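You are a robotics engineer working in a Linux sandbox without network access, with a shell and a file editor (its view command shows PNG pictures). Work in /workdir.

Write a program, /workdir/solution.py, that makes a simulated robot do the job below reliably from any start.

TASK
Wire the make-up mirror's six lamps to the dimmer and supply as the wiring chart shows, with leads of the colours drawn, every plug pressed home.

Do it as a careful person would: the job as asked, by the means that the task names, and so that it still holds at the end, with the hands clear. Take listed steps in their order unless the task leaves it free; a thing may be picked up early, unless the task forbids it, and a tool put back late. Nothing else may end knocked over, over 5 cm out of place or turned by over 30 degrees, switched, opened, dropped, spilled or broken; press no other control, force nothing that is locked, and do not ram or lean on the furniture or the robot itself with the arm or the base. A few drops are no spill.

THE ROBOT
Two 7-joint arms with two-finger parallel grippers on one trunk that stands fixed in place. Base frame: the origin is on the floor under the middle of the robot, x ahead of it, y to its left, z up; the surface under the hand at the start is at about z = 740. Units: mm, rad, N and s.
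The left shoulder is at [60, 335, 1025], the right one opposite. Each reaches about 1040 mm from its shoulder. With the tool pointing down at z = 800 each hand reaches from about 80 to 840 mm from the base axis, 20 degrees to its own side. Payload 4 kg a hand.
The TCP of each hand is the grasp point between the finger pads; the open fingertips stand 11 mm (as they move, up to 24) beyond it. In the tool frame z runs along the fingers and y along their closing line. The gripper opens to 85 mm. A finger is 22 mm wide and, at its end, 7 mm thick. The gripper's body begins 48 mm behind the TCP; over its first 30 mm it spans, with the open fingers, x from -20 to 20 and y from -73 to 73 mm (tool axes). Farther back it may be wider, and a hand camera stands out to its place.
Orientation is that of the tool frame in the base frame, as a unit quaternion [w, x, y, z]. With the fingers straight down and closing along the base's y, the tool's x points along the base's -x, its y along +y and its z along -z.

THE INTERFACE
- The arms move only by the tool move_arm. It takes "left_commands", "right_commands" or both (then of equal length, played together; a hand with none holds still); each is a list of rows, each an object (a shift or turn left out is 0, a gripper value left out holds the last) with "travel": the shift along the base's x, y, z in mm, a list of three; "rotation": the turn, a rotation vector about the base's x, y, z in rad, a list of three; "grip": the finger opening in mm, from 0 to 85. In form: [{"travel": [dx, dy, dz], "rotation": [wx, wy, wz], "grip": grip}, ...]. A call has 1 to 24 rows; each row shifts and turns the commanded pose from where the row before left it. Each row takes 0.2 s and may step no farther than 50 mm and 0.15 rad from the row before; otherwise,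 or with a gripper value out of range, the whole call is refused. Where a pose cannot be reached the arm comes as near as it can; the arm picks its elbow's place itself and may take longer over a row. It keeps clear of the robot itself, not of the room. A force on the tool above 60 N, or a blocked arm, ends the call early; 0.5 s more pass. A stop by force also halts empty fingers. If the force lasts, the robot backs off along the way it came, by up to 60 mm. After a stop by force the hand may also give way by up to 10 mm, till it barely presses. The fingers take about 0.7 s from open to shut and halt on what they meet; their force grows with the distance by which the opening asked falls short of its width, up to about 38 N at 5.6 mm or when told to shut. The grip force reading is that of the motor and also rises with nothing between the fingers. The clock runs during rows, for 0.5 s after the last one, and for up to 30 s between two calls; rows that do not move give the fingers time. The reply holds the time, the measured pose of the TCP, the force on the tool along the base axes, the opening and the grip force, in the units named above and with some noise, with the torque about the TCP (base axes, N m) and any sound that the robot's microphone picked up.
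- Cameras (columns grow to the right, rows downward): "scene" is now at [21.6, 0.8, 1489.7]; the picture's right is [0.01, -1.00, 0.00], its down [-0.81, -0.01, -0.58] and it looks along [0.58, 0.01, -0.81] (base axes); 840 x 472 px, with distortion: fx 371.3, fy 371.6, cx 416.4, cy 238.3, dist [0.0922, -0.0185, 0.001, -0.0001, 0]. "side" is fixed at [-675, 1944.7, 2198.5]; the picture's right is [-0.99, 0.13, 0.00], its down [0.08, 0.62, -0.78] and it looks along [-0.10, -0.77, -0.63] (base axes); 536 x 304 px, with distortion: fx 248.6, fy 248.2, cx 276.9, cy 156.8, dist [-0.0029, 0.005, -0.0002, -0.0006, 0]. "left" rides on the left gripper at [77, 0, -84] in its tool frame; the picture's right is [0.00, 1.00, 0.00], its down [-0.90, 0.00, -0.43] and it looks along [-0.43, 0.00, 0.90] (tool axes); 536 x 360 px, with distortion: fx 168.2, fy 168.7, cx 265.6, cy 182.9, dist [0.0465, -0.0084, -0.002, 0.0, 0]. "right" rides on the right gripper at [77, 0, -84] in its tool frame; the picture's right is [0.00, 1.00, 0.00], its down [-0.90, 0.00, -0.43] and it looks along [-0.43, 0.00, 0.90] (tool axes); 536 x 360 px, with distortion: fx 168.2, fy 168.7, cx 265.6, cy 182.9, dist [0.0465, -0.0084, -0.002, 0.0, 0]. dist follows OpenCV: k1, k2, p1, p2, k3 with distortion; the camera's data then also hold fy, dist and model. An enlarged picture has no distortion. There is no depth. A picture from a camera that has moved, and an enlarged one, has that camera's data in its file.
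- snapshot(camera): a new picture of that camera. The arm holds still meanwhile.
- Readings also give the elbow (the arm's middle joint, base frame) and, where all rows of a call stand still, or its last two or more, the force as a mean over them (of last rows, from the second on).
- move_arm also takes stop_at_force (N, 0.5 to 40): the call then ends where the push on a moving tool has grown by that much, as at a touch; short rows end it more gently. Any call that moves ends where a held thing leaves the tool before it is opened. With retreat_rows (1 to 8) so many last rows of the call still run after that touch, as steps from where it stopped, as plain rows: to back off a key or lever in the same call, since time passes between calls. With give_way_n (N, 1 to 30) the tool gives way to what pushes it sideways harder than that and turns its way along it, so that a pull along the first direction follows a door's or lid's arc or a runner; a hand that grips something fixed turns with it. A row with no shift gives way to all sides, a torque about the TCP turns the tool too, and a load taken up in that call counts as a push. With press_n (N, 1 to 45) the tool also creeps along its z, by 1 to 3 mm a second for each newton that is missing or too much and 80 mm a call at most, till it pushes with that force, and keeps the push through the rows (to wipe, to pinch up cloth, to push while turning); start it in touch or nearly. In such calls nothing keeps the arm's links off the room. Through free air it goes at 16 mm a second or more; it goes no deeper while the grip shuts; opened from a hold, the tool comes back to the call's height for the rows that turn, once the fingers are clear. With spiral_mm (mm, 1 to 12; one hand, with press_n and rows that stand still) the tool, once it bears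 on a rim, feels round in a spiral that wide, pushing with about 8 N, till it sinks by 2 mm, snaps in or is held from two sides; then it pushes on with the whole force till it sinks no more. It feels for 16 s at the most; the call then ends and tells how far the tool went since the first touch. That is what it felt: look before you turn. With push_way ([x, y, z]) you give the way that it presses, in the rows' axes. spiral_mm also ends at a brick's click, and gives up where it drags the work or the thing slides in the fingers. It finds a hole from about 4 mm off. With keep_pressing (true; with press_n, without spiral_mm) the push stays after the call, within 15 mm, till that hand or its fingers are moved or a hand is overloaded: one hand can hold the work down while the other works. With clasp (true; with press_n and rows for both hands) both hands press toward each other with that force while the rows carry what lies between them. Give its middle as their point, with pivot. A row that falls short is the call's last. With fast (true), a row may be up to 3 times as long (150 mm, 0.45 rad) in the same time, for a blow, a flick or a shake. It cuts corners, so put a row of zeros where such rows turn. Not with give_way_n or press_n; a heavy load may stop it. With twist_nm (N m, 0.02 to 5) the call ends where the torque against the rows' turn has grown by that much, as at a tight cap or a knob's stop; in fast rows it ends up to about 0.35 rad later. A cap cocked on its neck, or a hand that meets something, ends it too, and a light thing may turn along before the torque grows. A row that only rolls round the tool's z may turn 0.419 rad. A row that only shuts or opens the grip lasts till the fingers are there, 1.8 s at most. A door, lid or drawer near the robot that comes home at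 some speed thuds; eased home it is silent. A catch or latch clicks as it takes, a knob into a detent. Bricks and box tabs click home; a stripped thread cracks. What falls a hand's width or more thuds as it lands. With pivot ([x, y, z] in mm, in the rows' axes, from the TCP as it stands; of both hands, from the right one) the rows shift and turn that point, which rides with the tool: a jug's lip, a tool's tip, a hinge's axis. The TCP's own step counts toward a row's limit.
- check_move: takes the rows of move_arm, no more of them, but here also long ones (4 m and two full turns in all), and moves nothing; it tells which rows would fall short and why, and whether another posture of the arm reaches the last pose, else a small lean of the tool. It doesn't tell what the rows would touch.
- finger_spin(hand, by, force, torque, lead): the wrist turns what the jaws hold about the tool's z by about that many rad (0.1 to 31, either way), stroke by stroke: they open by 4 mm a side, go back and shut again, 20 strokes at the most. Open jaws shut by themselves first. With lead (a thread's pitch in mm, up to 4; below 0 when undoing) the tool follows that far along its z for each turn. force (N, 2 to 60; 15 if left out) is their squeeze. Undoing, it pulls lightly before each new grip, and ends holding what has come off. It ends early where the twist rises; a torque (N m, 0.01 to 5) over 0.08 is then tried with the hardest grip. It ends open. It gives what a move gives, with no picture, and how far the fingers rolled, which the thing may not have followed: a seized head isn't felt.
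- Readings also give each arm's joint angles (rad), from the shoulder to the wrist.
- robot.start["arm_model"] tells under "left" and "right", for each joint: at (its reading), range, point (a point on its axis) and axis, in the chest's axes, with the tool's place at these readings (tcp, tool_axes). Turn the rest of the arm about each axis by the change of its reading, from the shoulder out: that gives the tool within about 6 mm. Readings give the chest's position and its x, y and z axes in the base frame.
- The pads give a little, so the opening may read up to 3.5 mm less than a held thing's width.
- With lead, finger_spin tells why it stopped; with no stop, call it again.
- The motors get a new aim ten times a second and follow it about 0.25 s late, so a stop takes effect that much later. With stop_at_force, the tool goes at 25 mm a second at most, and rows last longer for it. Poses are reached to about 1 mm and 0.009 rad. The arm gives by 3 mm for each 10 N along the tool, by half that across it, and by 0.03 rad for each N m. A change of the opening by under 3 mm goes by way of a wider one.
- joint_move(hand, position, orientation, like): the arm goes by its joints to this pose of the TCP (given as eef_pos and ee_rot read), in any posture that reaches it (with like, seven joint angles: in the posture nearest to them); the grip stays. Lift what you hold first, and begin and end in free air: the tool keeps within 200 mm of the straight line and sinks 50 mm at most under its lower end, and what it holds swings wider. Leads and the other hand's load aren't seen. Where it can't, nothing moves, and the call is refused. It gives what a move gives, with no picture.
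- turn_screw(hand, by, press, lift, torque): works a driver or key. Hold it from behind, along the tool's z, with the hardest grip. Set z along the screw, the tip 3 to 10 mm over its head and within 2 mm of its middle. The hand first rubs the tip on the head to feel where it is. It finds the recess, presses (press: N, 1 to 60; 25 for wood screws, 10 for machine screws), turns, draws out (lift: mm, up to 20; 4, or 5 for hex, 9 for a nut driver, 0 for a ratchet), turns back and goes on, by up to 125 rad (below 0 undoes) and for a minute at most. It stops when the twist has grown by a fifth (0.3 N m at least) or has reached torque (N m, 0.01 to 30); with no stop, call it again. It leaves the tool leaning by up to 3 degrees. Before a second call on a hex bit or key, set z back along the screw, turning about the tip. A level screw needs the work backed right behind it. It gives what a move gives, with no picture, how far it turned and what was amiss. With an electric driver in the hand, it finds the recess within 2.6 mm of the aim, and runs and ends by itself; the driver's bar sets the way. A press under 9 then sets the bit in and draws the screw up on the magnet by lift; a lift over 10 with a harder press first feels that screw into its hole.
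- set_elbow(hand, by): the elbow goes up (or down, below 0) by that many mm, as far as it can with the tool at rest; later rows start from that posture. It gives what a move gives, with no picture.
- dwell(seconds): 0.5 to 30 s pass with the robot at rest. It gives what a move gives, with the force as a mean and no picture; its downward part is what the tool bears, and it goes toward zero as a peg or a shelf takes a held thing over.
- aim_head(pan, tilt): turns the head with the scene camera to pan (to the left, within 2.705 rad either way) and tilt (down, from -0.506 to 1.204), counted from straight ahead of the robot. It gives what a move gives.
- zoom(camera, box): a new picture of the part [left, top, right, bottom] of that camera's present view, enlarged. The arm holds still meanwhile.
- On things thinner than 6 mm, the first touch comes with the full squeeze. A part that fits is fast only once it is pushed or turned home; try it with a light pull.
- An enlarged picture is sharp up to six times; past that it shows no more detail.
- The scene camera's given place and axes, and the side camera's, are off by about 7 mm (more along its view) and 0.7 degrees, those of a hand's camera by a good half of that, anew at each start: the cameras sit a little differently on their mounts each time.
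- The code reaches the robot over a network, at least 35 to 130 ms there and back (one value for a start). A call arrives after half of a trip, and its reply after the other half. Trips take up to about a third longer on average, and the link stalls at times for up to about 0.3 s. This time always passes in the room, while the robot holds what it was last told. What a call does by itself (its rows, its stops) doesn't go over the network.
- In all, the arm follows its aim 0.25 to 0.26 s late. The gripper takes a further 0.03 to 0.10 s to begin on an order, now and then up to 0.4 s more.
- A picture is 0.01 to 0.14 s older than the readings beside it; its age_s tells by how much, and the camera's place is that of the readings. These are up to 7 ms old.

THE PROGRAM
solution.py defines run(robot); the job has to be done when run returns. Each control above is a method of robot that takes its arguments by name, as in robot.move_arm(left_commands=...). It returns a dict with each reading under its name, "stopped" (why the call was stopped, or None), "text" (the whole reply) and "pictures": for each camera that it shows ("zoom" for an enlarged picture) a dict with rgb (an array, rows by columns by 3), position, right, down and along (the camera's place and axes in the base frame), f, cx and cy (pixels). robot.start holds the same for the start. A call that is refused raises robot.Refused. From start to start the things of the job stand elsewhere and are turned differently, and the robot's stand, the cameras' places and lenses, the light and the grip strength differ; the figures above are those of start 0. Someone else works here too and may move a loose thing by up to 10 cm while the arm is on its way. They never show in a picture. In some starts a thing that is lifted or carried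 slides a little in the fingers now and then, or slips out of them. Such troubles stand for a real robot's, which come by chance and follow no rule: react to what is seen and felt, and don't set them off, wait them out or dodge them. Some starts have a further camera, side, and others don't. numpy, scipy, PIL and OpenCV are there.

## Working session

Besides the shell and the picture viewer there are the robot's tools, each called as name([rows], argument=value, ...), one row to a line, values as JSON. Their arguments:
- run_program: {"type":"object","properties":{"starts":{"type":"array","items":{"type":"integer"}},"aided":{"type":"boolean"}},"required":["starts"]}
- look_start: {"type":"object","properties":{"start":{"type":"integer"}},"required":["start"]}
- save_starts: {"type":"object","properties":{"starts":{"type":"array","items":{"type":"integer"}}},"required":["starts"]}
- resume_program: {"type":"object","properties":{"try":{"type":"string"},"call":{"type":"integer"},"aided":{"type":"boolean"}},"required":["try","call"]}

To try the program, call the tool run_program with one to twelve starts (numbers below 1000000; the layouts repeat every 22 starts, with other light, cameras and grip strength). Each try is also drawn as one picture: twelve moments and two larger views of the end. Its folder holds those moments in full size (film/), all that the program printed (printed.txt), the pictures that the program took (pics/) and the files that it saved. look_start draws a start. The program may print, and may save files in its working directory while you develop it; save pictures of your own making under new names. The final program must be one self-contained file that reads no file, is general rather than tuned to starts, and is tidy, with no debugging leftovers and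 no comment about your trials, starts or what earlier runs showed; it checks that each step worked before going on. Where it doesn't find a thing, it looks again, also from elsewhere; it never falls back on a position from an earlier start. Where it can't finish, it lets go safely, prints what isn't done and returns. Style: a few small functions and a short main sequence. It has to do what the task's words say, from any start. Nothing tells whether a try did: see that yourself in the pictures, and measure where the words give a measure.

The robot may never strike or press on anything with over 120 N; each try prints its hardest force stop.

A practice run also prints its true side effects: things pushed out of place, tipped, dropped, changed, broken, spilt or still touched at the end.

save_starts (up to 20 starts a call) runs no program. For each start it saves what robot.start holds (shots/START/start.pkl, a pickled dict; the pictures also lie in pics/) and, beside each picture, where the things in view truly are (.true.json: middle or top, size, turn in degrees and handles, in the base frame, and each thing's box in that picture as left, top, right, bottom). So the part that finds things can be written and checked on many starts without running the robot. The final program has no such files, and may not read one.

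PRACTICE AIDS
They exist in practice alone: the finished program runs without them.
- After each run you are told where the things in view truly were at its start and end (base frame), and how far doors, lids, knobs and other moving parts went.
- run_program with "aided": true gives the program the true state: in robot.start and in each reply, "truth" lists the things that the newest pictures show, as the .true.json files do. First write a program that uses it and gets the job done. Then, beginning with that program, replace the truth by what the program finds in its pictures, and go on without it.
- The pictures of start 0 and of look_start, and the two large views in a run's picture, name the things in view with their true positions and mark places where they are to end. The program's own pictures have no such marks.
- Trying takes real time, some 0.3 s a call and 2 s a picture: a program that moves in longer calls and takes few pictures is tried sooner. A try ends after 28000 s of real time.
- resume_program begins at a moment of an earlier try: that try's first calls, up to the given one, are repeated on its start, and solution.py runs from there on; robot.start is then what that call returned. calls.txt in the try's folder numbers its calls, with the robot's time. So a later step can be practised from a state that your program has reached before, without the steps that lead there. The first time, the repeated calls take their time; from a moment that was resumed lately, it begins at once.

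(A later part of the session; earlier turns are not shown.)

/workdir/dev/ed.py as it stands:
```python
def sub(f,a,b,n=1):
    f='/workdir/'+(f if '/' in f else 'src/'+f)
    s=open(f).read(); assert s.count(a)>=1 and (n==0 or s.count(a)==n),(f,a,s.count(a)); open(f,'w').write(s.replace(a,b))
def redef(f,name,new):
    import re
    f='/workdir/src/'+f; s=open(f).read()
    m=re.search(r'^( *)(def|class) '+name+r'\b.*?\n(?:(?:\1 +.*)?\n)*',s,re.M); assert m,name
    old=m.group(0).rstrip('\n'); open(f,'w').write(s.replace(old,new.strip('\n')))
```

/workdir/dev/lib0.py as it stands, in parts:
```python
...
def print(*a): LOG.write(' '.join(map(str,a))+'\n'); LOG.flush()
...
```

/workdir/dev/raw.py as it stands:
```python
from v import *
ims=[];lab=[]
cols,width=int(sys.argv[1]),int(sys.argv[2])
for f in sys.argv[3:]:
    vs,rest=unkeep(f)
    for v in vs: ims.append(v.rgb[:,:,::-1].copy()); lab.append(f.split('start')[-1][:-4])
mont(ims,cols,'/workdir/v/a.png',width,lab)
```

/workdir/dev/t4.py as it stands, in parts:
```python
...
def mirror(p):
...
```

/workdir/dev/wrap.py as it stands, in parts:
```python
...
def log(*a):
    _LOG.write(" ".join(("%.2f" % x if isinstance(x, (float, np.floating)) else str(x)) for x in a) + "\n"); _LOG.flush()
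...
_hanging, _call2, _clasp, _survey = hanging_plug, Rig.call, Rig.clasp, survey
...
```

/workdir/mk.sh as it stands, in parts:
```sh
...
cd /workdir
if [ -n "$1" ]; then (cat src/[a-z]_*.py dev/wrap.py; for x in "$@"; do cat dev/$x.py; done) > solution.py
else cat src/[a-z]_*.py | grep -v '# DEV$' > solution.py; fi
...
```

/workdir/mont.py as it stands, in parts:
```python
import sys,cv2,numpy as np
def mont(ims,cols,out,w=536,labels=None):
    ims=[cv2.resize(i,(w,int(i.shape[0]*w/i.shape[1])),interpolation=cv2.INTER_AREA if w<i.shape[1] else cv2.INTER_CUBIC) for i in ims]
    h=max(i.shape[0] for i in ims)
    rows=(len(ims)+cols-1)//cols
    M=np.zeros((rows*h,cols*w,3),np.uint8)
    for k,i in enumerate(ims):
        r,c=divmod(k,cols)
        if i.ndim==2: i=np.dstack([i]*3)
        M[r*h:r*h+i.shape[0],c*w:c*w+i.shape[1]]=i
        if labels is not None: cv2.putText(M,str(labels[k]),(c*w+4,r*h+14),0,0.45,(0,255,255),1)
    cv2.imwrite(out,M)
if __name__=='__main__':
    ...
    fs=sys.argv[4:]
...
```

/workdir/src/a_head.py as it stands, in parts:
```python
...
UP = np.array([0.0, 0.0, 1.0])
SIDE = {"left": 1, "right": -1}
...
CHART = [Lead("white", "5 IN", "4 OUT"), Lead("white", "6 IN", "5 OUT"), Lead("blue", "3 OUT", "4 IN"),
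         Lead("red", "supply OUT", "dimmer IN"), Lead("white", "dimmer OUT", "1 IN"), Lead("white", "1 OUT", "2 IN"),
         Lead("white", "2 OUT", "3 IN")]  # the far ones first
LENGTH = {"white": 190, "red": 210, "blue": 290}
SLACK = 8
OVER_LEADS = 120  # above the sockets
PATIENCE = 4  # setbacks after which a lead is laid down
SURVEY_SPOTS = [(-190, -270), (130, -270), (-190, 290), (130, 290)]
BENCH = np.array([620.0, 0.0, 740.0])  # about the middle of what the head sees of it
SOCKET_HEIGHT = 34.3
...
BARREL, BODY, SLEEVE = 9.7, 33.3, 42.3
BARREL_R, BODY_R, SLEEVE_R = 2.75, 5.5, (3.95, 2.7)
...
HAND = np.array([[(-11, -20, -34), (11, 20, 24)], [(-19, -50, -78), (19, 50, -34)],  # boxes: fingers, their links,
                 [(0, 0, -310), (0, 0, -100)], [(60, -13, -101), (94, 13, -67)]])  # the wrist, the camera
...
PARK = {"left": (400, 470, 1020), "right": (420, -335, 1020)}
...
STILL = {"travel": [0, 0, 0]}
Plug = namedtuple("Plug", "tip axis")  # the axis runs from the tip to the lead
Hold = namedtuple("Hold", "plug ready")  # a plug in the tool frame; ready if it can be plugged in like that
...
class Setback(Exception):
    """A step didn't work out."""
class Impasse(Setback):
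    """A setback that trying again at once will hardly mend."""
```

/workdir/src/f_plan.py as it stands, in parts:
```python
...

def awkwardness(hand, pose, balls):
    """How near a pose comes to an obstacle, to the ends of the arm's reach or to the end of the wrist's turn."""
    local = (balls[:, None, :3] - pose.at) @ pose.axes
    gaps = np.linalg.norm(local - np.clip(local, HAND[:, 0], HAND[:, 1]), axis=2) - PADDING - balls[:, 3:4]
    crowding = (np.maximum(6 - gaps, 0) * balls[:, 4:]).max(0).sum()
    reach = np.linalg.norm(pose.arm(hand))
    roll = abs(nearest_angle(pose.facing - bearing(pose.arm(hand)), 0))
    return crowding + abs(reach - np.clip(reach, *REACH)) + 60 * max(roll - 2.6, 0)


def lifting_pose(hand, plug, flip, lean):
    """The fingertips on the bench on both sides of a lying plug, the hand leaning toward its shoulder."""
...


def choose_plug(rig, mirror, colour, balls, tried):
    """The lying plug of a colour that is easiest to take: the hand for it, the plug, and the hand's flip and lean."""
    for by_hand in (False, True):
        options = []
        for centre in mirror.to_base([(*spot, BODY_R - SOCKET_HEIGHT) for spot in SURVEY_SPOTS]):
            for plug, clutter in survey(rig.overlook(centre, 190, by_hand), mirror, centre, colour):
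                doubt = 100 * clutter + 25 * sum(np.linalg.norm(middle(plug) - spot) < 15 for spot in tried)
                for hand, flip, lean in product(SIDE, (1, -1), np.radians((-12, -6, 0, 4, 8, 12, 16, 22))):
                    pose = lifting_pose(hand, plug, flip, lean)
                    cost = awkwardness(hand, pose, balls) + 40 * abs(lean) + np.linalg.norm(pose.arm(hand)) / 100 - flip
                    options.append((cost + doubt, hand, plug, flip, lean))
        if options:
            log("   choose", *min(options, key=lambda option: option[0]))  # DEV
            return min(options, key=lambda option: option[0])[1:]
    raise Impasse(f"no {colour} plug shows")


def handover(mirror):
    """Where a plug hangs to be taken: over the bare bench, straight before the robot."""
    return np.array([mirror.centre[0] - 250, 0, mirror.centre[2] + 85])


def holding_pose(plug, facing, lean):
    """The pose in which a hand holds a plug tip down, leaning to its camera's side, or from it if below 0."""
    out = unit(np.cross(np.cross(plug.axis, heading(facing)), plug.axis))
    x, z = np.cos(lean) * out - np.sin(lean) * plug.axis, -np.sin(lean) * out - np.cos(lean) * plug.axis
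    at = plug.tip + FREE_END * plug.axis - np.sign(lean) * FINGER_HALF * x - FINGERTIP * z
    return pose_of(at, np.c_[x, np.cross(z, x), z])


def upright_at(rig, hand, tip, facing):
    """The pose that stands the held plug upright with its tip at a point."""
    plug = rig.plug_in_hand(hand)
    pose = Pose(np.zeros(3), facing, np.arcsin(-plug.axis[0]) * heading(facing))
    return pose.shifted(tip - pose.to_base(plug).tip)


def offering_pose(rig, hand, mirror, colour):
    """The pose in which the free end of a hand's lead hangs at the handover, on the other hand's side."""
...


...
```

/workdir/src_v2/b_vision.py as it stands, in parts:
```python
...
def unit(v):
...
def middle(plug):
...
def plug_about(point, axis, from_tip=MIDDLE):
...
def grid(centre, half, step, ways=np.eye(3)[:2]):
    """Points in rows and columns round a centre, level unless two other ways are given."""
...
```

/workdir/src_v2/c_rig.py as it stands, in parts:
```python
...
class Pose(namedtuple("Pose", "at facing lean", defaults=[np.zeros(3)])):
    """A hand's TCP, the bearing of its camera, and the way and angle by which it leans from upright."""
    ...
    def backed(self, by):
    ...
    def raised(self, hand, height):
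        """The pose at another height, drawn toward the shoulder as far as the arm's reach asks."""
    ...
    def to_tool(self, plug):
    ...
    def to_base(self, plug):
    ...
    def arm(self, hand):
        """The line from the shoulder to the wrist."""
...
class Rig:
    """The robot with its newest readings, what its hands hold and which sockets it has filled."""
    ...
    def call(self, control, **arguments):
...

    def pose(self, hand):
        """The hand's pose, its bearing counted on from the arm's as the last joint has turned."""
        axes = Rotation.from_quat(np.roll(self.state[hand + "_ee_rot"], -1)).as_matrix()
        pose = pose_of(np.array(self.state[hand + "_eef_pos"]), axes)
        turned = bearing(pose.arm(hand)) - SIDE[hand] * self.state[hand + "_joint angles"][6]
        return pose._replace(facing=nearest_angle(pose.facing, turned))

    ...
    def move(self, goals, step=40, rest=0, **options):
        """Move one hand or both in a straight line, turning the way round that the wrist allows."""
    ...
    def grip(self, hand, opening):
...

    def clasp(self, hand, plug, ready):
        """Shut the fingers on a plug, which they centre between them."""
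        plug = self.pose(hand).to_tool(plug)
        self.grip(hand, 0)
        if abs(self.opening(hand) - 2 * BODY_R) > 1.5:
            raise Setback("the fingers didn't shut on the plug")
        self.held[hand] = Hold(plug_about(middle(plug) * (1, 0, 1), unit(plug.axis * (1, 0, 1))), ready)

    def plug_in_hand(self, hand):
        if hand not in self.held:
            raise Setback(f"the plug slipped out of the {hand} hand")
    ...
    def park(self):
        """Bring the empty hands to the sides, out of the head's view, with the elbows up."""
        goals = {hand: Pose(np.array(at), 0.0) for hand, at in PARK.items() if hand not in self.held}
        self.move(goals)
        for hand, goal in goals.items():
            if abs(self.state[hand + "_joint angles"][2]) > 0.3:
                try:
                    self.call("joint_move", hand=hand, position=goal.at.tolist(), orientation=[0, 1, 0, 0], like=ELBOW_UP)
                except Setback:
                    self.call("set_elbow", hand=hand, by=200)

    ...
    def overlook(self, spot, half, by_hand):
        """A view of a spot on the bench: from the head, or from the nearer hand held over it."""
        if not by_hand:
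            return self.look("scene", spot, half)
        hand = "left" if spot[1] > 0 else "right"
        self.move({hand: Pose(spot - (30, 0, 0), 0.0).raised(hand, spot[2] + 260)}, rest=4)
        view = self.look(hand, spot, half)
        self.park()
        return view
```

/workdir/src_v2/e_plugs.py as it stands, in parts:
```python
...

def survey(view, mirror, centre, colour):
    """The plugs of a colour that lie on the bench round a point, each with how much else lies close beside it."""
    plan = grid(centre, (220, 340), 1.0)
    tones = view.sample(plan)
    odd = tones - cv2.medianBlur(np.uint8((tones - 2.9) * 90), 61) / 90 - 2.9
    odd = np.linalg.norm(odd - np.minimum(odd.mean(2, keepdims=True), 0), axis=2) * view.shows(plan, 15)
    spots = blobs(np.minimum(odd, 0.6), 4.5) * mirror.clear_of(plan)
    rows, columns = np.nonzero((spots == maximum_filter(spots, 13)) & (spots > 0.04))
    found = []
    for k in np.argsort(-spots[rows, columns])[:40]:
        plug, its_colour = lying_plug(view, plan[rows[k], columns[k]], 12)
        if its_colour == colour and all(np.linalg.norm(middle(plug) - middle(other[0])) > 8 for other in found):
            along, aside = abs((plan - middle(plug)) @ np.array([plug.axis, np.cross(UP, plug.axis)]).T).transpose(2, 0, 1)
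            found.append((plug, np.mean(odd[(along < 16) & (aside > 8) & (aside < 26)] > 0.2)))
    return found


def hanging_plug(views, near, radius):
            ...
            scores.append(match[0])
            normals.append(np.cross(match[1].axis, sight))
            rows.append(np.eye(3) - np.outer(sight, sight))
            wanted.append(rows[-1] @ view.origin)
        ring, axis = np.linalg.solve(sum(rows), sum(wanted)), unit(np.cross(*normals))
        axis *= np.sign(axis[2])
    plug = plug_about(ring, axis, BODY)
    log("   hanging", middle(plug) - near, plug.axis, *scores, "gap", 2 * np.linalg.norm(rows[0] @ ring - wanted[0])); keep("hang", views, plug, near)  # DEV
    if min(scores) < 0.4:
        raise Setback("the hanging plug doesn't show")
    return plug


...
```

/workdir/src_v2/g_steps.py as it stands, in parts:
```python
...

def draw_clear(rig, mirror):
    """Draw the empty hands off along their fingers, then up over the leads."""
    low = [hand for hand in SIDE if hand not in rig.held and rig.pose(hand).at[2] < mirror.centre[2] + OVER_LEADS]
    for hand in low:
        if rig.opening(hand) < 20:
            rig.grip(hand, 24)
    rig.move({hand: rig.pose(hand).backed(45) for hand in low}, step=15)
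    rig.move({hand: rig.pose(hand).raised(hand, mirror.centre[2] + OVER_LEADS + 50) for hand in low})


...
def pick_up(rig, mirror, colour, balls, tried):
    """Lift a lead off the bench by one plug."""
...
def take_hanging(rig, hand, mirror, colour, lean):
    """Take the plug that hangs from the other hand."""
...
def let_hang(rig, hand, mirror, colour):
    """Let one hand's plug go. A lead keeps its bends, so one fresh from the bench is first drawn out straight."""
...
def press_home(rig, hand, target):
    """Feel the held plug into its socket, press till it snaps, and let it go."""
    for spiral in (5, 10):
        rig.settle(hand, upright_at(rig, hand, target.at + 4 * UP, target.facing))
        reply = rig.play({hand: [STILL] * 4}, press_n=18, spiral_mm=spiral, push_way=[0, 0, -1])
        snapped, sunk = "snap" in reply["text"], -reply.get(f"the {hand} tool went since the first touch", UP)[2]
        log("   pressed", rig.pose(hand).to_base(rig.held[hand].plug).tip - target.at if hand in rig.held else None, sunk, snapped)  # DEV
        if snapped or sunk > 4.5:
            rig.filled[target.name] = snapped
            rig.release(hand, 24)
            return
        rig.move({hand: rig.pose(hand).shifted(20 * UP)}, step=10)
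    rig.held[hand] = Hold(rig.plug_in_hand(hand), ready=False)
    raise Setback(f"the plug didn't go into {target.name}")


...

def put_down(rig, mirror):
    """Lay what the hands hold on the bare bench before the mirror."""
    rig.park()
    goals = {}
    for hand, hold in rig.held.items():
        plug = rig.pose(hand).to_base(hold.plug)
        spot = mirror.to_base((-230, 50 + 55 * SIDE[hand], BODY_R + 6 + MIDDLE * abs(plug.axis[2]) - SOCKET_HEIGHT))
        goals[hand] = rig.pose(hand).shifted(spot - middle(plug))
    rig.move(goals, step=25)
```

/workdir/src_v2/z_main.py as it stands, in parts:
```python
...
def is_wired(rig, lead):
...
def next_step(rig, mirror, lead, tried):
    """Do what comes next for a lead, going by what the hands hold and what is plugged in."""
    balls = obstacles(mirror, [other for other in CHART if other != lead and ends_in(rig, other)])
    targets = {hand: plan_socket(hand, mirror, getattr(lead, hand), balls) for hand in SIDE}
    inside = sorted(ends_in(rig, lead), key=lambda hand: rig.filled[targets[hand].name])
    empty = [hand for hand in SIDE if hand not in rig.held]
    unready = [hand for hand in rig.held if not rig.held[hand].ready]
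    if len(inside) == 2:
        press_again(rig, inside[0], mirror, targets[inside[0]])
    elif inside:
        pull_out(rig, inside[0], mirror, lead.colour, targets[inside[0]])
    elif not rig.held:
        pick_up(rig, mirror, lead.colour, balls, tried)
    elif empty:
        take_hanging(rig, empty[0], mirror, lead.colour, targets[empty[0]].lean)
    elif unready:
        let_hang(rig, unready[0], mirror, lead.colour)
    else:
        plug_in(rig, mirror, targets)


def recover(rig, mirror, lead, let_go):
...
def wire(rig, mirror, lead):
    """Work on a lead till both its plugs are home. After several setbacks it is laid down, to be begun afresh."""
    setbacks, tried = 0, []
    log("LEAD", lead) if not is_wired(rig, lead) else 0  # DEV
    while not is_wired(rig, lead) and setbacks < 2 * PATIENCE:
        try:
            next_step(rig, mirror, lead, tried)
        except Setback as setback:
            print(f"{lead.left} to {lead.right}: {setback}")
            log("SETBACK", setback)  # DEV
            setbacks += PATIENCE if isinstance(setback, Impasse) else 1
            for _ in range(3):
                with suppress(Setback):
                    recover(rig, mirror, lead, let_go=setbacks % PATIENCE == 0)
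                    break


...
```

View /workdir/v/a.png

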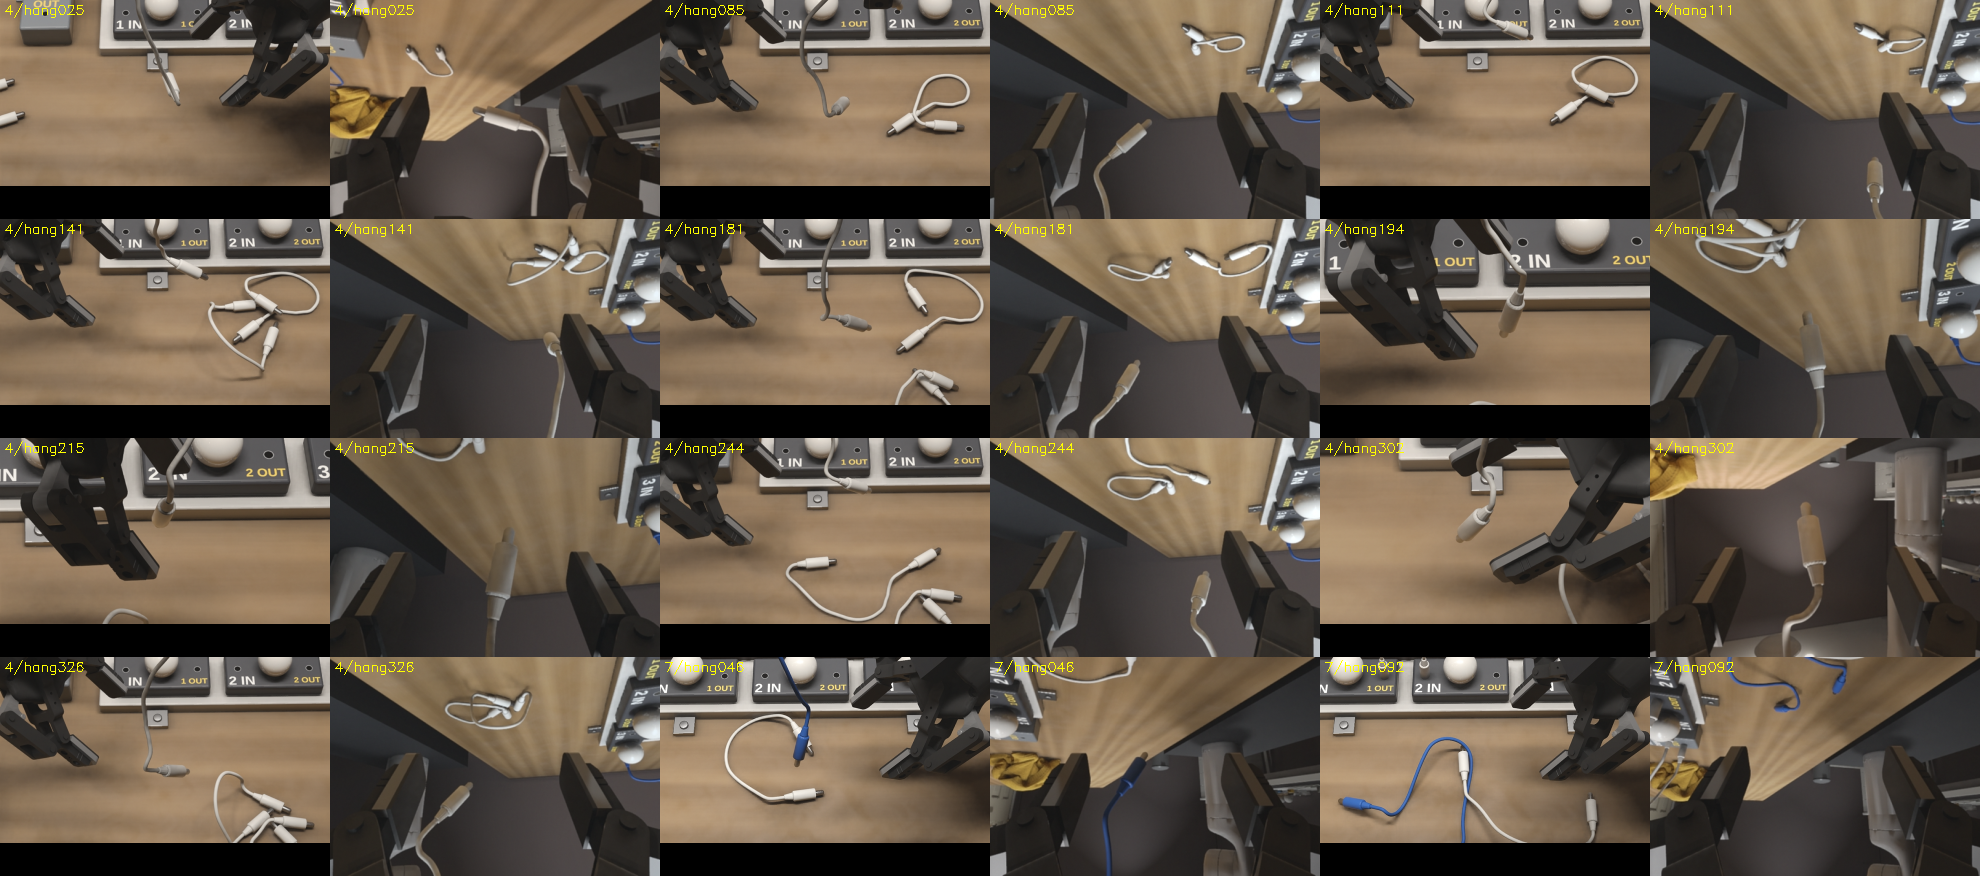

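```bash
cd /workdir && P=runs/024_start53/pics; ls $P | grep png | tail -42 | cut -c1-3 | tr '\n' ' '; python3 mont.py v/a.png 4 450 $P/599_zoom.png $P/611_zoom.png $P/632_zoom.png $P/633_zoom.png $P/639_zoom.png $P/641_zoom.png $P/644_zoom.png $P/651_zoom.png 2>&1 | tail -1; grep -h "pressed" runs/02[0256]_*/log.txt | python3 -c "
import sys,re,numpy as np
R=[]
for l in sys.stdin:
    m=re.search(r'pressed \[(.*)\] (\S+) (\w+)',l)
    if m: R.append([*map(float,m.group(1).split()),float(m.group(2)),m.group(3)=='True'])
R=np.array(R); print(len(R),R.mean(0).round(2),R.min(0),R.max(0))"
```

```text
534 547 548 554 555 561 562 569 570 579 580 581 582 583 584 585 586 587 588 589 590 592 593 594 595 599 611 612 618 619 625 626 632 633 639 640 641 642 644 648 651 654 168 [ 0.12  0.04 -9.49  6.93  1.  ] [ -1.85  -2.27 -10.73   5.9    1.  ] [ 1.98  1.54 -7.56  9.5   1.  ]
```

View /workdir/v/a.png

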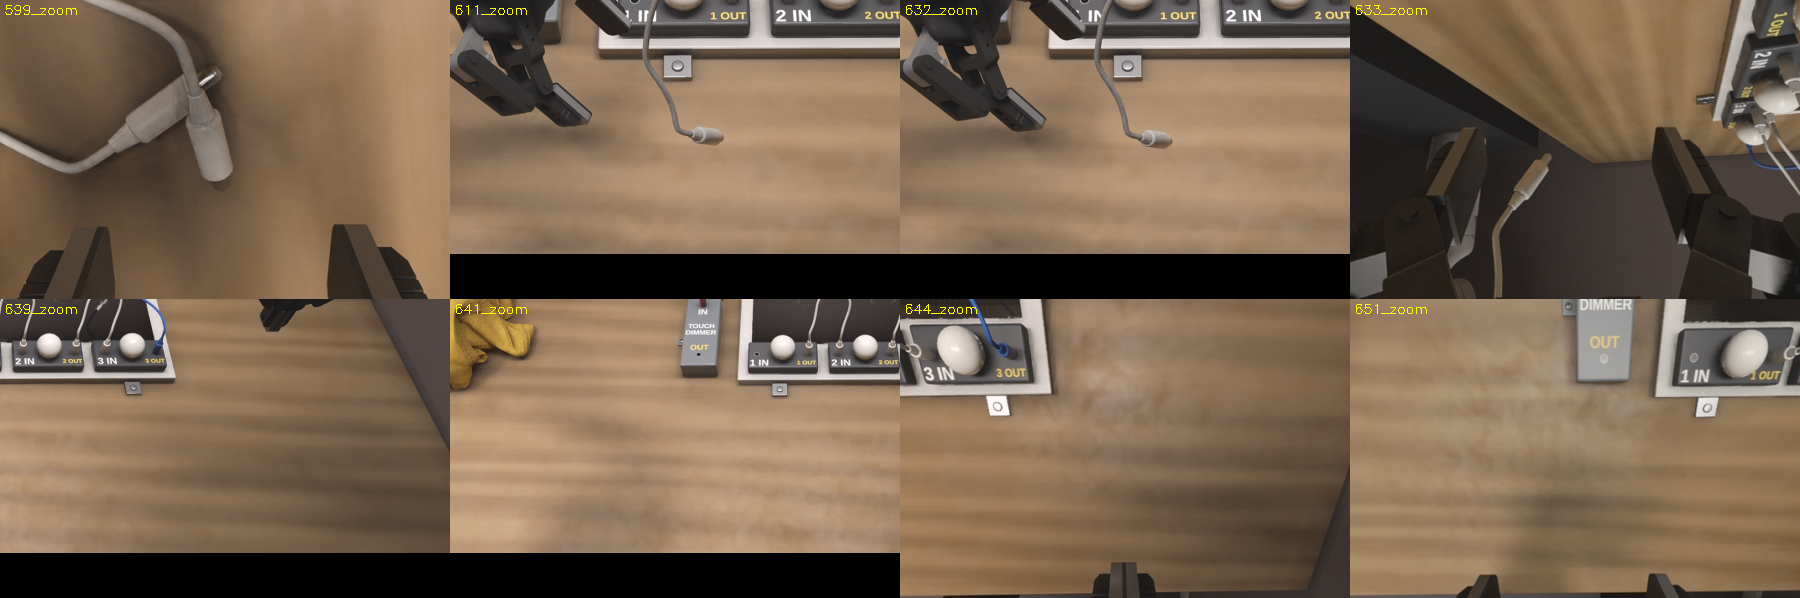

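```bash
cd /workdir && python3 - <<'P'
import sys; sys.path.insert(0,'dev')
from ed import *
sub('c_rig.py','''    def pose(self, hand):
''','''    def empty_hands(self):
        return [hand for hand in SIDE if hand not in self.held]

    def pose(self, hand):
''')
redef('c_rig.py','clasp','''
    def clasp(self, hand, plug, ready):
        """Shut the fingers on a plug, which they centre between them."""
        plug, opening = self.pose(hand).to_tool(plug), self.opening(hand)
        self.grip(hand, 0)
        if abs(self.opening(hand) - 2 * BODY_R) > 1.5:
            self.grip(hand, opening)
            raise Setback("the fingers didn't shut on the plug")
        self.held[hand] = Hold(plug_about(middle(plug) * (1, 0, 1), unit(plug.axis * (1, 0, 1))), ready)
''')
sub('c_rig.py','{hand: Pose(np.array(at), 0.0) for hand, at in PARK.items() if hand not in self.held}','{hand: Pose(np.array(PARK[hand]), 0.0) for hand in self.empty_hands()}')
sub('c_rig.py','''hand = "left" if spot[1] > 0 else "right"''','hand = max(self.empty_hands(), key=lambda hand: SIDE[hand] * spot[1])')
sub('e_plugs.py','def survey(view, mirror, centre, colour):','def survey(view, mirror, centre, half, colour):')
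sub('e_plugs.py','grid(centre, (220, 340), 1.0)','grid(centre, half, 1.0)')
sub('e_plugs.py','''    if min(scores) < 0.4:
        raise Setback("the hanging plug doesn't show")''','''    if min(scores) < 0.3 or sum(scores) < 0.8 or axis[2] < 0.85:
        raise Setback("no plug shows hanging tip down")''')
sub('dev/wrap.py','def survey(view, mirror, centre, colour):\n    r = _survey(view, mirror, centre, colour)','def survey(view, mirror, centre, half, colour):\n    r = _survey(view, mirror, centre, half, colour)')
redef('f_plan.py','choose_plug','''
def choose_plug(rig, mirror, colour, balls, tried):
    """The lying plug that is easiest to take, or the held lead's free one: the hand for it, the plug, flip and lean."""
    areas = [(mirror.to_base((*spot, BODY_R - SOCKET_HEIGHT)), (220, 340)) for spot in SURVEY_SPOTS]
    for holder in rig.held:
        areas = [(trailing_end(mirror, holder), 90)]
        balls = np.vstack([balls, hand_balls(rig.pose(holder))])
    for by_hand in (False, True):
        options = []
        for centre, half in areas:
            for plug, clutter in survey(rig.overlook(centre, 190, by_hand), mirror, centre, half, colour):
                doubt = 100 * clutter + 25 * sum(np.linalg.norm(middle(plug) - spot) < 15 for spot in tried)
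                doubt += len(rig.held) * np.linalg.norm(middle(plug) - centre)
                for hand, flip, lean in product(rig.empty_hands(), (1, -1), np.radians((-12, -6, 0, 4, 8, 12, 16, 22))):
                    pose = lifting_pose(hand, plug, flip, lean)
                    cost = awkwardness(hand, pose, balls) + 40 * abs(lean) + np.linalg.norm(pose.arm(hand)) / 100 - flip
                    options.append((cost + doubt, hand, plug, flip, lean))
        if options:
            log("   choose", *min(options, key=lambda option: option[0]))  # DEV
            return min(options, key=lambda option: option[0])[1:]
    raise Impasse(f"no {colour} plug shows")
''')
sub('f_plan.py','''def awkwardness(''','''def hand_balls(pose):
    return [(*(pose.at + pose.axes @ point), 45, 1) for point in (*HAND.mean(1), HAND[2, 1])]


def awkwardness(''')
sub('f_plan.py','''def holding_pose(''','''def trailing_end(mirror, holder):
    """Where the free plug comes to lie when a hand trails its lead over the bench."""
    return handover(mirror) + (20, mirror.centre[1] / 3 - 70 * SIDE[holder], BODY_R - SOCKET_HEIGHT - HANDOVER_HEIGHT)


def holding_pose(''')
sub('f_plan.py','mirror.centre[2] + 85]','mirror.centre[2] + HANDOVER_HEIGHT]')
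sub('a_head.py','OVER_LEADS = 120  # above the sockets','OVER_LEADS, HANDOVER_HEIGHT = 120, 85  # above the sockets')
redef('g_steps.py','draw_clear','''
def draw_clear(rig, mirror):
    """Draw the empty hands off along their fingers, then up over the leads."""
    low = [hand for hand in rig.empty_hands() if rig.pose(hand).at[2] < mirror.centre[2] + OVER_LEADS]
    rig.move({hand: rig.pose(hand).backed(45) for hand in low}, step=15)
    rig.move({hand: rig.pose(hand).raised(hand, mirror.centre[2] + OVER_LEADS + 50) for hand in low})
''')
redef('g_steps.py','put_down','''
def lay_down(rig, mirror, colour):
    """Lower the held lead onto the bare bench before the mirror. One hand alone draws it out on the way down."""
    rig.park()
    goals = {}
    for hand in rig.held:
        high, end = offering_pose(rig, hand, mirror, colour), trailing_end(mirror, hand)
        if len(rig.held) == 1:
            rig.move({hand: high._replace(at=end).raised(hand, high.at[2])}, rest=5)
        goals[hand] = high._replace(at=end + (0, (LENGTH[colour] / len(rig.held) + 40) * SIDE[hand], 45))
    rig.move(goals, step=18)
''')
sub('g_steps.py','''        snapped, sunk = "snap" in reply["text"], -reply.get(f"the {hand} tool went since the first touch", UP)[2]
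        log("   pressed", rig.pose(hand).to_base(rig.held[hand].plug).tip - target.at if hand in rig.held else None, sunk, snapped)  # DEV
        if snapped or sunk > 4.5:''','''        snapped, tip = "snap" in reply["text"], rig.pose(hand).to_base(plug).tip
        log("   pressed", tip - target.at, snapped)  # DEV
        if snapped or np.linalg.norm(tip + BARREL * UP - target.at) < 3.5:''')
sub('g_steps.py','''    for spiral in (5, 10):
''','''    plug = rig.plug_in_hand(hand)
    for spiral in (5, 10):
''')
sub('z_main.py','''    empty = [hand for hand in SIDE if hand not in rig.held]
    unready = [hand for hand in rig.held if not rig.held[hand].ready]
''','''    empty, unready = rig.empty_hands(), [hand for hand in rig.held if not rig.held[hand].ready]
''')
sub('z_main.py','''        take_hanging(rig, empty[0], mirror, lead.colour, targets[empty[0]].lean)
''','''        try:
            take_hanging(rig, empty[0], mirror, lead.colour, targets[empty[0]].lean)
        except Setback:  # the plug of a bent lead hangs askew, but it will lie flat
            log("ASKEW", traceback.format_exc().splitlines()[-1])  # DEV
            lay_down(rig, mirror, lead.colour)
            pick_up(rig, mirror, lead.colour, balls, tried)
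''')
sub('z_main.py','let_hang(rig, unready[0]','let_hang(rig, unready[-1]')
sub('z_main.py','put_down(rig, mirror)','lay_down(rig, mirror, lead.colour)')
sub('z_main.py','''    while not is_wired(rig, lead) and setbacks < 2 * PATIENCE:
        try:''','''    for _ in range(MOST_STEPS):
        if is_wired(rig, lead) or setbacks >= 2 * PATIENCE:
            break
        try:''')
sub('a_head.py','PATIENCE = 4  # setbacks after which a lead is laid down','PATIENCE = 4  # setbacks after which a lead is laid down\nMOST_STEPS = 30  # on one lead at a time')
P
cat > dev/x4.py <<'P'

# fault injection: (lead index, function, nth rig.move/settle call within it, action)
import sys as _sys
def _slip(hand):
    def act(rig):
        h = hand if hand in SIDE else list(rig.held)[hand or 0]
        rig.robot.move_arm(**{h + "_commands": [{"grip": 40}, STILL, STILL]}); rig.robot.move_arm(**{h + "_commands": [{"travel": [0, 25 * SIDE[h], 15]}, {"grip": 0}]})
        rig.call("dwell", seconds=0.5); raise Setback("injected slip " + h)
    return act
def _lie(hand, by):
    def act(rig):
        p = rig.held[hand].plug; out = np.cross([0, 1, 0], p.axis)
        rig.held[hand] = Hold(Plug(p.tip + by * out, p.axis), True)
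    return act
def _doubt(rig): rig.filled[_LEAD[0].left] = False
_LEAD, _COUNT, _PLAN = [None], {}, []
_wire, _move, _settle = wire, Rig.move, Rig.settle
def wire(rig, mirror, lead):
    if _LEAD[0] is None: _PLAN.extend(PLANS["a" if mirror.centre[0] < 620 else "b"])
    _LEAD[0] = lead; _COUNT.clear(); _wire(rig, mirror, lead)
    if not is_wired(rig, lead): raise Setback("dev stop")
def _inject(rig):
    fr = _sys._getframe(2); name = fr.f_code.co_name
    if name == "press_home": name += ":" + fr.f_locals["hand"]
    _COUNT[name] = _COUNT.get(name, 0) + 1
    for item in list(_PLAN):
        if CHART[item[0]] == _LEAD[0] and item[1:3] == (name, _COUNT[name]):
            _PLAN.remove(item); log("INJECT", *item[:3], "call", rig.robot.n); item[3](rig)
def _m(rig, *a, **k): _inject(rig); return _move(rig, *a, **k)
def _s(rig, *a, **k): _inject(rig); return _settle(rig, *a, **k)
Rig.move, Rig.settle = _m, _s
MOST_STEPS = 20
P
cat > dev/p1.py <<'P'
PLANS = {
 "a": [(0, "take_hanging", 2, _slip(0)), (1, "plug_in", 3, _slip(0)), (2, "plug_in", 3, _slip(1)), (3, "take_hanging", 2, _slip(0)),
       (4, "plug_in", 2, _slip(1)), (5, "take_hanging", 5, _slip(0)), (6, "press_home:right", 1, _slip("right"))],
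}
PLANS["b"] = PLANS["a"]
P
./mk.sh x2 x4 p1
```

```text
1064 solution.py
```

run_program(starts=[7], aided=true)

```text
start 7: the program ran to its end; ended at 1327 s after 778 calls; force stops 0; side effects: ml white4 a is still touched; picture: runs/027_start7/film.png
truly, at the start (base frame, mm): red link lead middle [721.0, 441.0, 743.0]; red barrel plug middle [715.0, 365.0, 745.0], turned 7.0 degrees; red barrel plug middle [758.0, 375.0, 745.0], turned -159.0 degrees; blue link lead middle [655.0, 455.0, 742.0]; blue barrel plug middle [613.0, 369.0, 745.0], turned -13.0 degrees; blue barrel plug middle [656.0, 359.0, 745.0], turned 167.0 degrees; white link lead middle [490.0, 467.0, 743.0]; white barrel plug middle [496.0, 396.0, 745.0], turned 18.0 degrees; white barrel plug middle [536.0, 413.0, 745.0], turned -151.0 degrees; white link lead middle [460.0, -295.0, 743.0]; white barrel plug middle [433.0, -229.0, 745.0], turned 8.0 degrees; white barrel plug middle [477.0, -226.0, 745.0], turned 179.0 degrees; white link lead middle [535.0, -343.0, 743.0]; white barrel plug middle [532.0, -271.0, 745.0], turned -11.0 degrees; white barrel plug middle [575.0, -283.0, 745.0], turned 159.0 degrees; white link lead middle [651.0, -341.0, 743.0]
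truly, at the end (base frame, mm): red link lead middle [640.0, 275.0, 855.0]; red barrel plug middle [658.0, 276.0, 786.0], turned 159.0 degrees; red barrel plug middle [598.0, 275.0, 786.0], turned -134.0 degrees; blue link lead middle [605.0, -111.0, 826.0]; blue barrel plug middle [498.0, -145.0, 786.0], turned 132.0 degrees; blue barrel plug middle [698.0, -145.0, 786.0], turned -121.0 degrees; white link lead middle [720.0, 77.0, 845.0]; white barrel plug middle [698.0, 105.0, 786.0], turned 166.0 degrees; white barrel plug middle [698.0, 60.0, 786.0], turned -160.0 degrees; white link lead middle [703.0, -47.0, 853.0]; white barrel plug middle [698.0, -65.0, 786.0], turned 151.0 degrees; white barrel plug middle [698.0, -20.0, 786.0], turned -151.0 degrees; white link lead middle [512.0, 225.0, 847.0]; white barrel plug middle [498.0, 185.0, 786.0], turned -164.0 degrees; white barrel plug middle [498.0, 275.0, 786.0], turned 154.0 degrees; white link lead middle [477.0, 81.0, 844.0]
6 IN to 5 OUT: injected slip right
3 OUT to 4 IN: injected slip left
dimmer OUT to 1 IN: injected slip right
1 OUT to 2 IN: no white plug shows
2 OUT to 3 IN: injected slip right
2 OUT to 3 IN: the fingers didn't shut on the plug
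2 OUT to 3 IN: the plug didn't go into 2 OUT
2 OUT to 3 IN: the plug isn't where it lay
2 OUT to 3 IN: the plug isn't where it lay
Can't go on: dev stop
Not done: white lead from 2 OUT to 3 IN
```

```bash
cd /workdir; ./ev.sh 027 | cut -c1-150 | head -90
```

```text
== 027_start7
 L 5 IN;
   INJECT 0 take_hanging 2 call 47
     # 48 move_arm t 79.80 R heard: thud, thud
   ASKEW <run_path>.Setback: injected slip right L 6 IN;
   INJECT 1 plug_in 3 call 143
   SETBACK injected slip right
   ASKEW <run_path>.Setback: no plug shows hanging tip down L 3 OUT;
   INJECT 2 plug_in 3 call 237
   SETBACK injected slip left L supply OUT;
   INJECT 3 take_hanging 2 call 283
     # 284 move_arm t 476.30 heard: thud, thud
   ASKEW <run_path>.Setback: injected slip left
      INHAND left [-0.5  0.1 -1.8 -5.9] t 506.30 L dimmer OUT;
   INJECT 4 plug_in 2 call 379
   SETBACK injected slip right L 1 OUT;
   INJECT 5 take_hanging 5 call 434
     # 435 move_arm t 722.50 heard: thud, thud
   ASKEW <run_path>.Setback: injected slip left
      hanging [ 69.46 -50.96  11.42] [0.29 0.05 0.96] 0.29 0.30 gap 1.49
   ASKEW <run_path>.Setback: no plug shows hanging tip down
   SETBACK no white plug shows
      hanging [54.51 26.83 15.47] [0.21 0.18 0.96] 0.27 0.25 gap 3.57
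   ASKEW <run_path>.Setback: no plug shows hanging tip down L 2 OUT;
   INJECT 6 press_home:right 1 call 592
   SETBACK injected slip right
     # 603 move_arm t 1011.80heard: pop
   SETBACK the fingers didn't shut on the plug
      pressed [  0.12  -5.38 -17.63] False
      pressed [  6.79  -3.69 -17.72] False
   SETBACK the plug didn't go into 2 OUT
      hanging [ 31.86 -27.5  -15.81] [0.24 0.28 0.93] 0.28 0.14 gap 0.12
   ASKEW <run_path>.Setback: no plug shows hanging tip down
      hanging [-0.77 -9.71 32.43] [-0.47 -0.09  0.88] 0.21 0.22 gap 2.21
   ASKEW <run_path>.Setback: no plug shows hanging tip down
   SETBACK the plug isn't where it lay
   SETBACK the plug isn't where it lay
      hanging [-32.45 -17.16   7.37] [-0.43  0.13  0.89] 0.29 0.66 gap 3.94
   ASKEW <run_path>.Setback: no plug shows hanging tip down
      hanging [-10.31  -1.17   4.65] [-0.23  0.34  0.91] 0.34 0.50 gap 0.11
      hanging [0.16 0.78 1.14] [-0.17  0.4   0.9 ] 0.20 0.67 gap 0.06
   ASKEW <run_path>.Setback: no plug shows hanging tip down
  inhand sd [1.2 0.3 1.  1.7] mean [ 0.4 -0.  -0.   0. ] looks 49
```

```bash
cd /workdir && cat > lg.sh <<'P'
#!/bin/sh
# lg.sh try first last
awk -v a=$2 -v b=$3 '/^  # /{n=$2} n>=a && n<=b' /workdir/runs/$1/log.txt | grep -v "lying\|zoom" | sed 's/move_arm //; s/, / /g; s/\([0-9][0-9]\)\.[0-9]\([] ]\)/\1\2/g; s/q\[[^]]*\] ey[-0-9]*//g; s/t [0-9.]* //; s/F\[-\?[01]\.. -\?[01]\.. -\?[01]\..\]//g; s/  */ /g' | cut -c1-${4:-170}
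P
./lg.sh 027_start7 592 668; cd runs/027_start7; ls *.pkl | sed 's/\([a-z]*\)\([0-9]*\).pkl/\2\1/' | sort | tail -62 | tr '\n' ' '
```

```text
 # 592 L [501 -15 808] w24 
INJECT 6 press_home:righcall 592
 # 593 R [495 -77 848] w40 
 # 594 R [495 -102 863] w1.8 
 # 595 dwell 
SETBACK injected slip right
 # 596 L [515 8.1 845] w24 
 # 597 L [514 8.0 943] w24 
 # 598 R [494 -133 889] F[-0.9 7.8 -9.6] w1.8 
 # 599 L [515 8.1 942] w21 
 # 600 L [477 -5.5 944] w21 
 # 601 L [477 -4.4 846] w21 
 # 602 L [495 -24 818] F[-5.1 -4.7 13] w24 
 # 603 L [497 -16 803] F[0.4 -4.1 4.9] w21 ['heard: pop']
 # 604 L [496 -16 805] F[1.1 -3.1 0.9] w21 
 # 605 L [495 -15 805] w0.1 
 # 606 L [495 -16 805] F[-0.9 -2.6 -0.1] w21 
SETBACK the fingers didn't shut on the plug
 # 607 L [477 -1.1 843] w21 
 # 608 L [477 -0.1 944] w21 
 # 609 R [496 -138 1115] w1.8 
 # 610 R [347 -138 1112] w1.8 
 # 611 L [478 -0.3 944] w70 
 # 612 L [387 118 911] w70 R [348 -48 1031] w1.8 
 # 613 L [368 58 881] w70 
 hanging [ -4.72 -56.12 30.76] [-0.11 0.32 0.94] 0.76 0.76 gap 0.32
 # 616 L [347 -44 909] w70 
 hanging [ 0.14 0.04 -0.02] [-0.11 0.32 0.94] 0.72 0.71 gap 0.05
 # 619 L [347 -44 909] w10 
 # 620 L [349 50 1032] F[-0.9 -1.1 -4.9] w10 R [350 -6.0 884] F[-0.2 2.8 5.1] w1.8 
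 # 621 R [349 -6.5 884] w70 
 # 622 R [347 -45 902] w70 
 # 623 R [347 -45 902] w70 
 # 624 L [348 51 1031] w10 R [389 -120 910] w70 
 # 625 R [368 -58 881] w70 
 hanging [ 16.23 17.19 -44.84] [-0.21 -0.14 0.97] 0.72 0.67 gap 0.73
 # 628 R [366 9.4 836] w70 
 hanging [-0.54 0.1 -1.34] [-0.18 -0.18 0.97] 0.65 0.59 gap 0.18
 # 631 R [367 9.2 836] w10 
 # 632 L [352 54 942] w10 R [345 -56 945] w10 
 # 633 L [500 -1.8 937] w10 R [496 -81 940] w10 
 # 634 L [502 -8.7 847] w10 R [496 -77 849] w10 
 # 635 L [501 -15 821] w10 
 # 636 L [501 -20 799] w10 {'press_n': 18} ['the left tool went since the first touch: [-0.2 -4.4 -12]' 'stopped in row 4 (left hand): it sank and bears again or is held 
 pressed [ 0.12 -5.38 -17.63] False
 # 637 L [501 -20 820] w10 
 # 638 L [502 -15 820] w10 
 # 639 L [508 -19 799] F[-3.1 3.3 7.1] w10 {'press_n': 18} ['the left tool went since the first touch: [5.4 -3.6 -1.6]']
 pressed [ 6.79 -3.69 -17.72] False
 # 640 L [509 -21 816] w10 
SETBACK the plug didn't go into 2 OUT
 # 641 L [509 -20 924] w10 R [496 -78 924] w10 
 # 642 L [349 -21 924] F[1.6 -0.3 -2.1] w10 R [345 -77 923] w10 
 # 643 L [347 7.1 882] w10 R [351 -50 1033] w10 
 # 644 L [347 7.2 881] w70 
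 # 645 L [346 48 901] w70 
 # 646 L [346 47 901] w70 
 # 647 L [388 119 912] w70 R [348 -50 1033] w10 
 # 648 L [368 58 880] w70 
 hanging [ 31.86 -27 -15.81] [0.24 0.28 0.93] 0.28 0.14 gap 0.12
ASKEW <run_path>.Setback: no plug shows hanging tip down
 # 651 L [400 469 1018] w70 
 # 652 joint_move L [399 469 1020] w70 
 # 653 R [368 75 1033] w10 
 # 654 R [369 -153 788] w10 
 # 655 L [400 470 1019] w70 
 choose 85.18 left Plug(tip=array([432.85 21.34 745.33]) axis=array([-0.83 -0.55 0. ])) 1 0.00
 # 657 L [400 470 1020] w49 
 # 658 L [415 9.9 954] w49 
 # 659 L [415 10 823] w49 
 # 661 L [415 10 823] w21 
 # 662 L [430 10 779] w21 
 # 663 L [432 11 778] w21 
 # 664 L [432 12 764] w21 {'stop_at_force': 12} 
 # 665 L [432 12 764] w10 
 # 666 L [431 12 923] w10 R [369 -152 924] w10 
 # 667 L [349 12 924] w10 R [347 -153 923] w10 
 # 668 L [347 83 1055] w10 R [348 -70 983] w10 
069surv 070close 071hang 072hang 073surv 074surv 075surv 076surv 077close 078hang 079surv 080surv 081surv 082surv 083surv 084surv 085close 086hang 087surv 088close 089hang 090hang 091hang 092hang 093surv 094surv 095surv 096surv 097close 098hang 099hang 100hang 101hang 102hang 103hang 104hang 105hang 106hang 107surv 108close 109hang 110surv 111close 112surv 113surv 114surv 115surv 116close 117surv 118surv 119surv 120surv 121close 122hang 123surv 124close 125hang 126hang 127surv 128close 129end cal 
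```

```bash
cd /workdir/dev && R=../runs/027_start7; python3 raw.py 5 390 $R/hang078.pkl $R/surv079.pkl $R/surv080.pkl $R/close085.pkl $R/hang086.pkl $R/surv087.pkl $R/hang106.pkl $R/surv107.pkl $R/close108.pkl $R/hang109.pkl $R/close111.pkl $R/close116.pkl $R/hang122.pkl $R/hang126.pkl; cd ..; ./lg.sh 027_start7 668 700
```

```text
 # 668 L [347 83 1055] w10 R [348 -70 983] w10 
 # 669 L [347 80 951] w10 R [349 -95 1033] w10 
 # 670 L [348 94 945] w10 {'stop_at_force': 3} 
 # 671 L [348 94 945] w70 
 # 672 L [349 134 964] w70 
 # 673 L [349 134 964] w70 
 # 674 L [386 120 912] w70 R [349 -51 1033] w10 
 # 675 L [368 59 881] w70 
 hanging [-0.77 -9.71 32.43] [-0.47 -0.09 0.88] 0.21 0.22 gap 2.21
ASKEW <run_path>.Setback: no plug shows hanging tip down
 # 678 L [400 469 1020] w70 
 # 679 R [368 77 1033] w10 
 # 680 R [367 -153 789] w10 
 # 681 L [399 470 1019] w70 
 choose 54.99 left Plug(tip=array([381.64 45.32 745.33]) axis=array([-0.34 -0.94 0. ])) 1 0.00
 # 683 L [399 470 1019] w50 
 # 684 L [374 25 954] w50 
 # 685 L [375 24 824] w50 
SETBACK the plug isn't where it lay
 # 687 L [374 25 870] w50 
 # 688 L [374 24 944] w50 
 # 689 L [399 472 1018] w50 
 # 690 R [368 75 1033] w10 
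 # 691 R [368 -153 790] w10 
 # 692 R [368 -153 790] w40 
 # 693 R [369 -154 836] w40 
 # 694 R [369 -155 943] w40 
 # 695 L [399 469 1020] w50 R [419 -333 1020] w40 
 # 696 joint_move R [419 -334 1019] w40 
 choose 2.59 right Plug(tip=array([ 328.17 -121.88 745.33]) axis=array([ 0.96 -0.28 0. ])) 1 0.00
```

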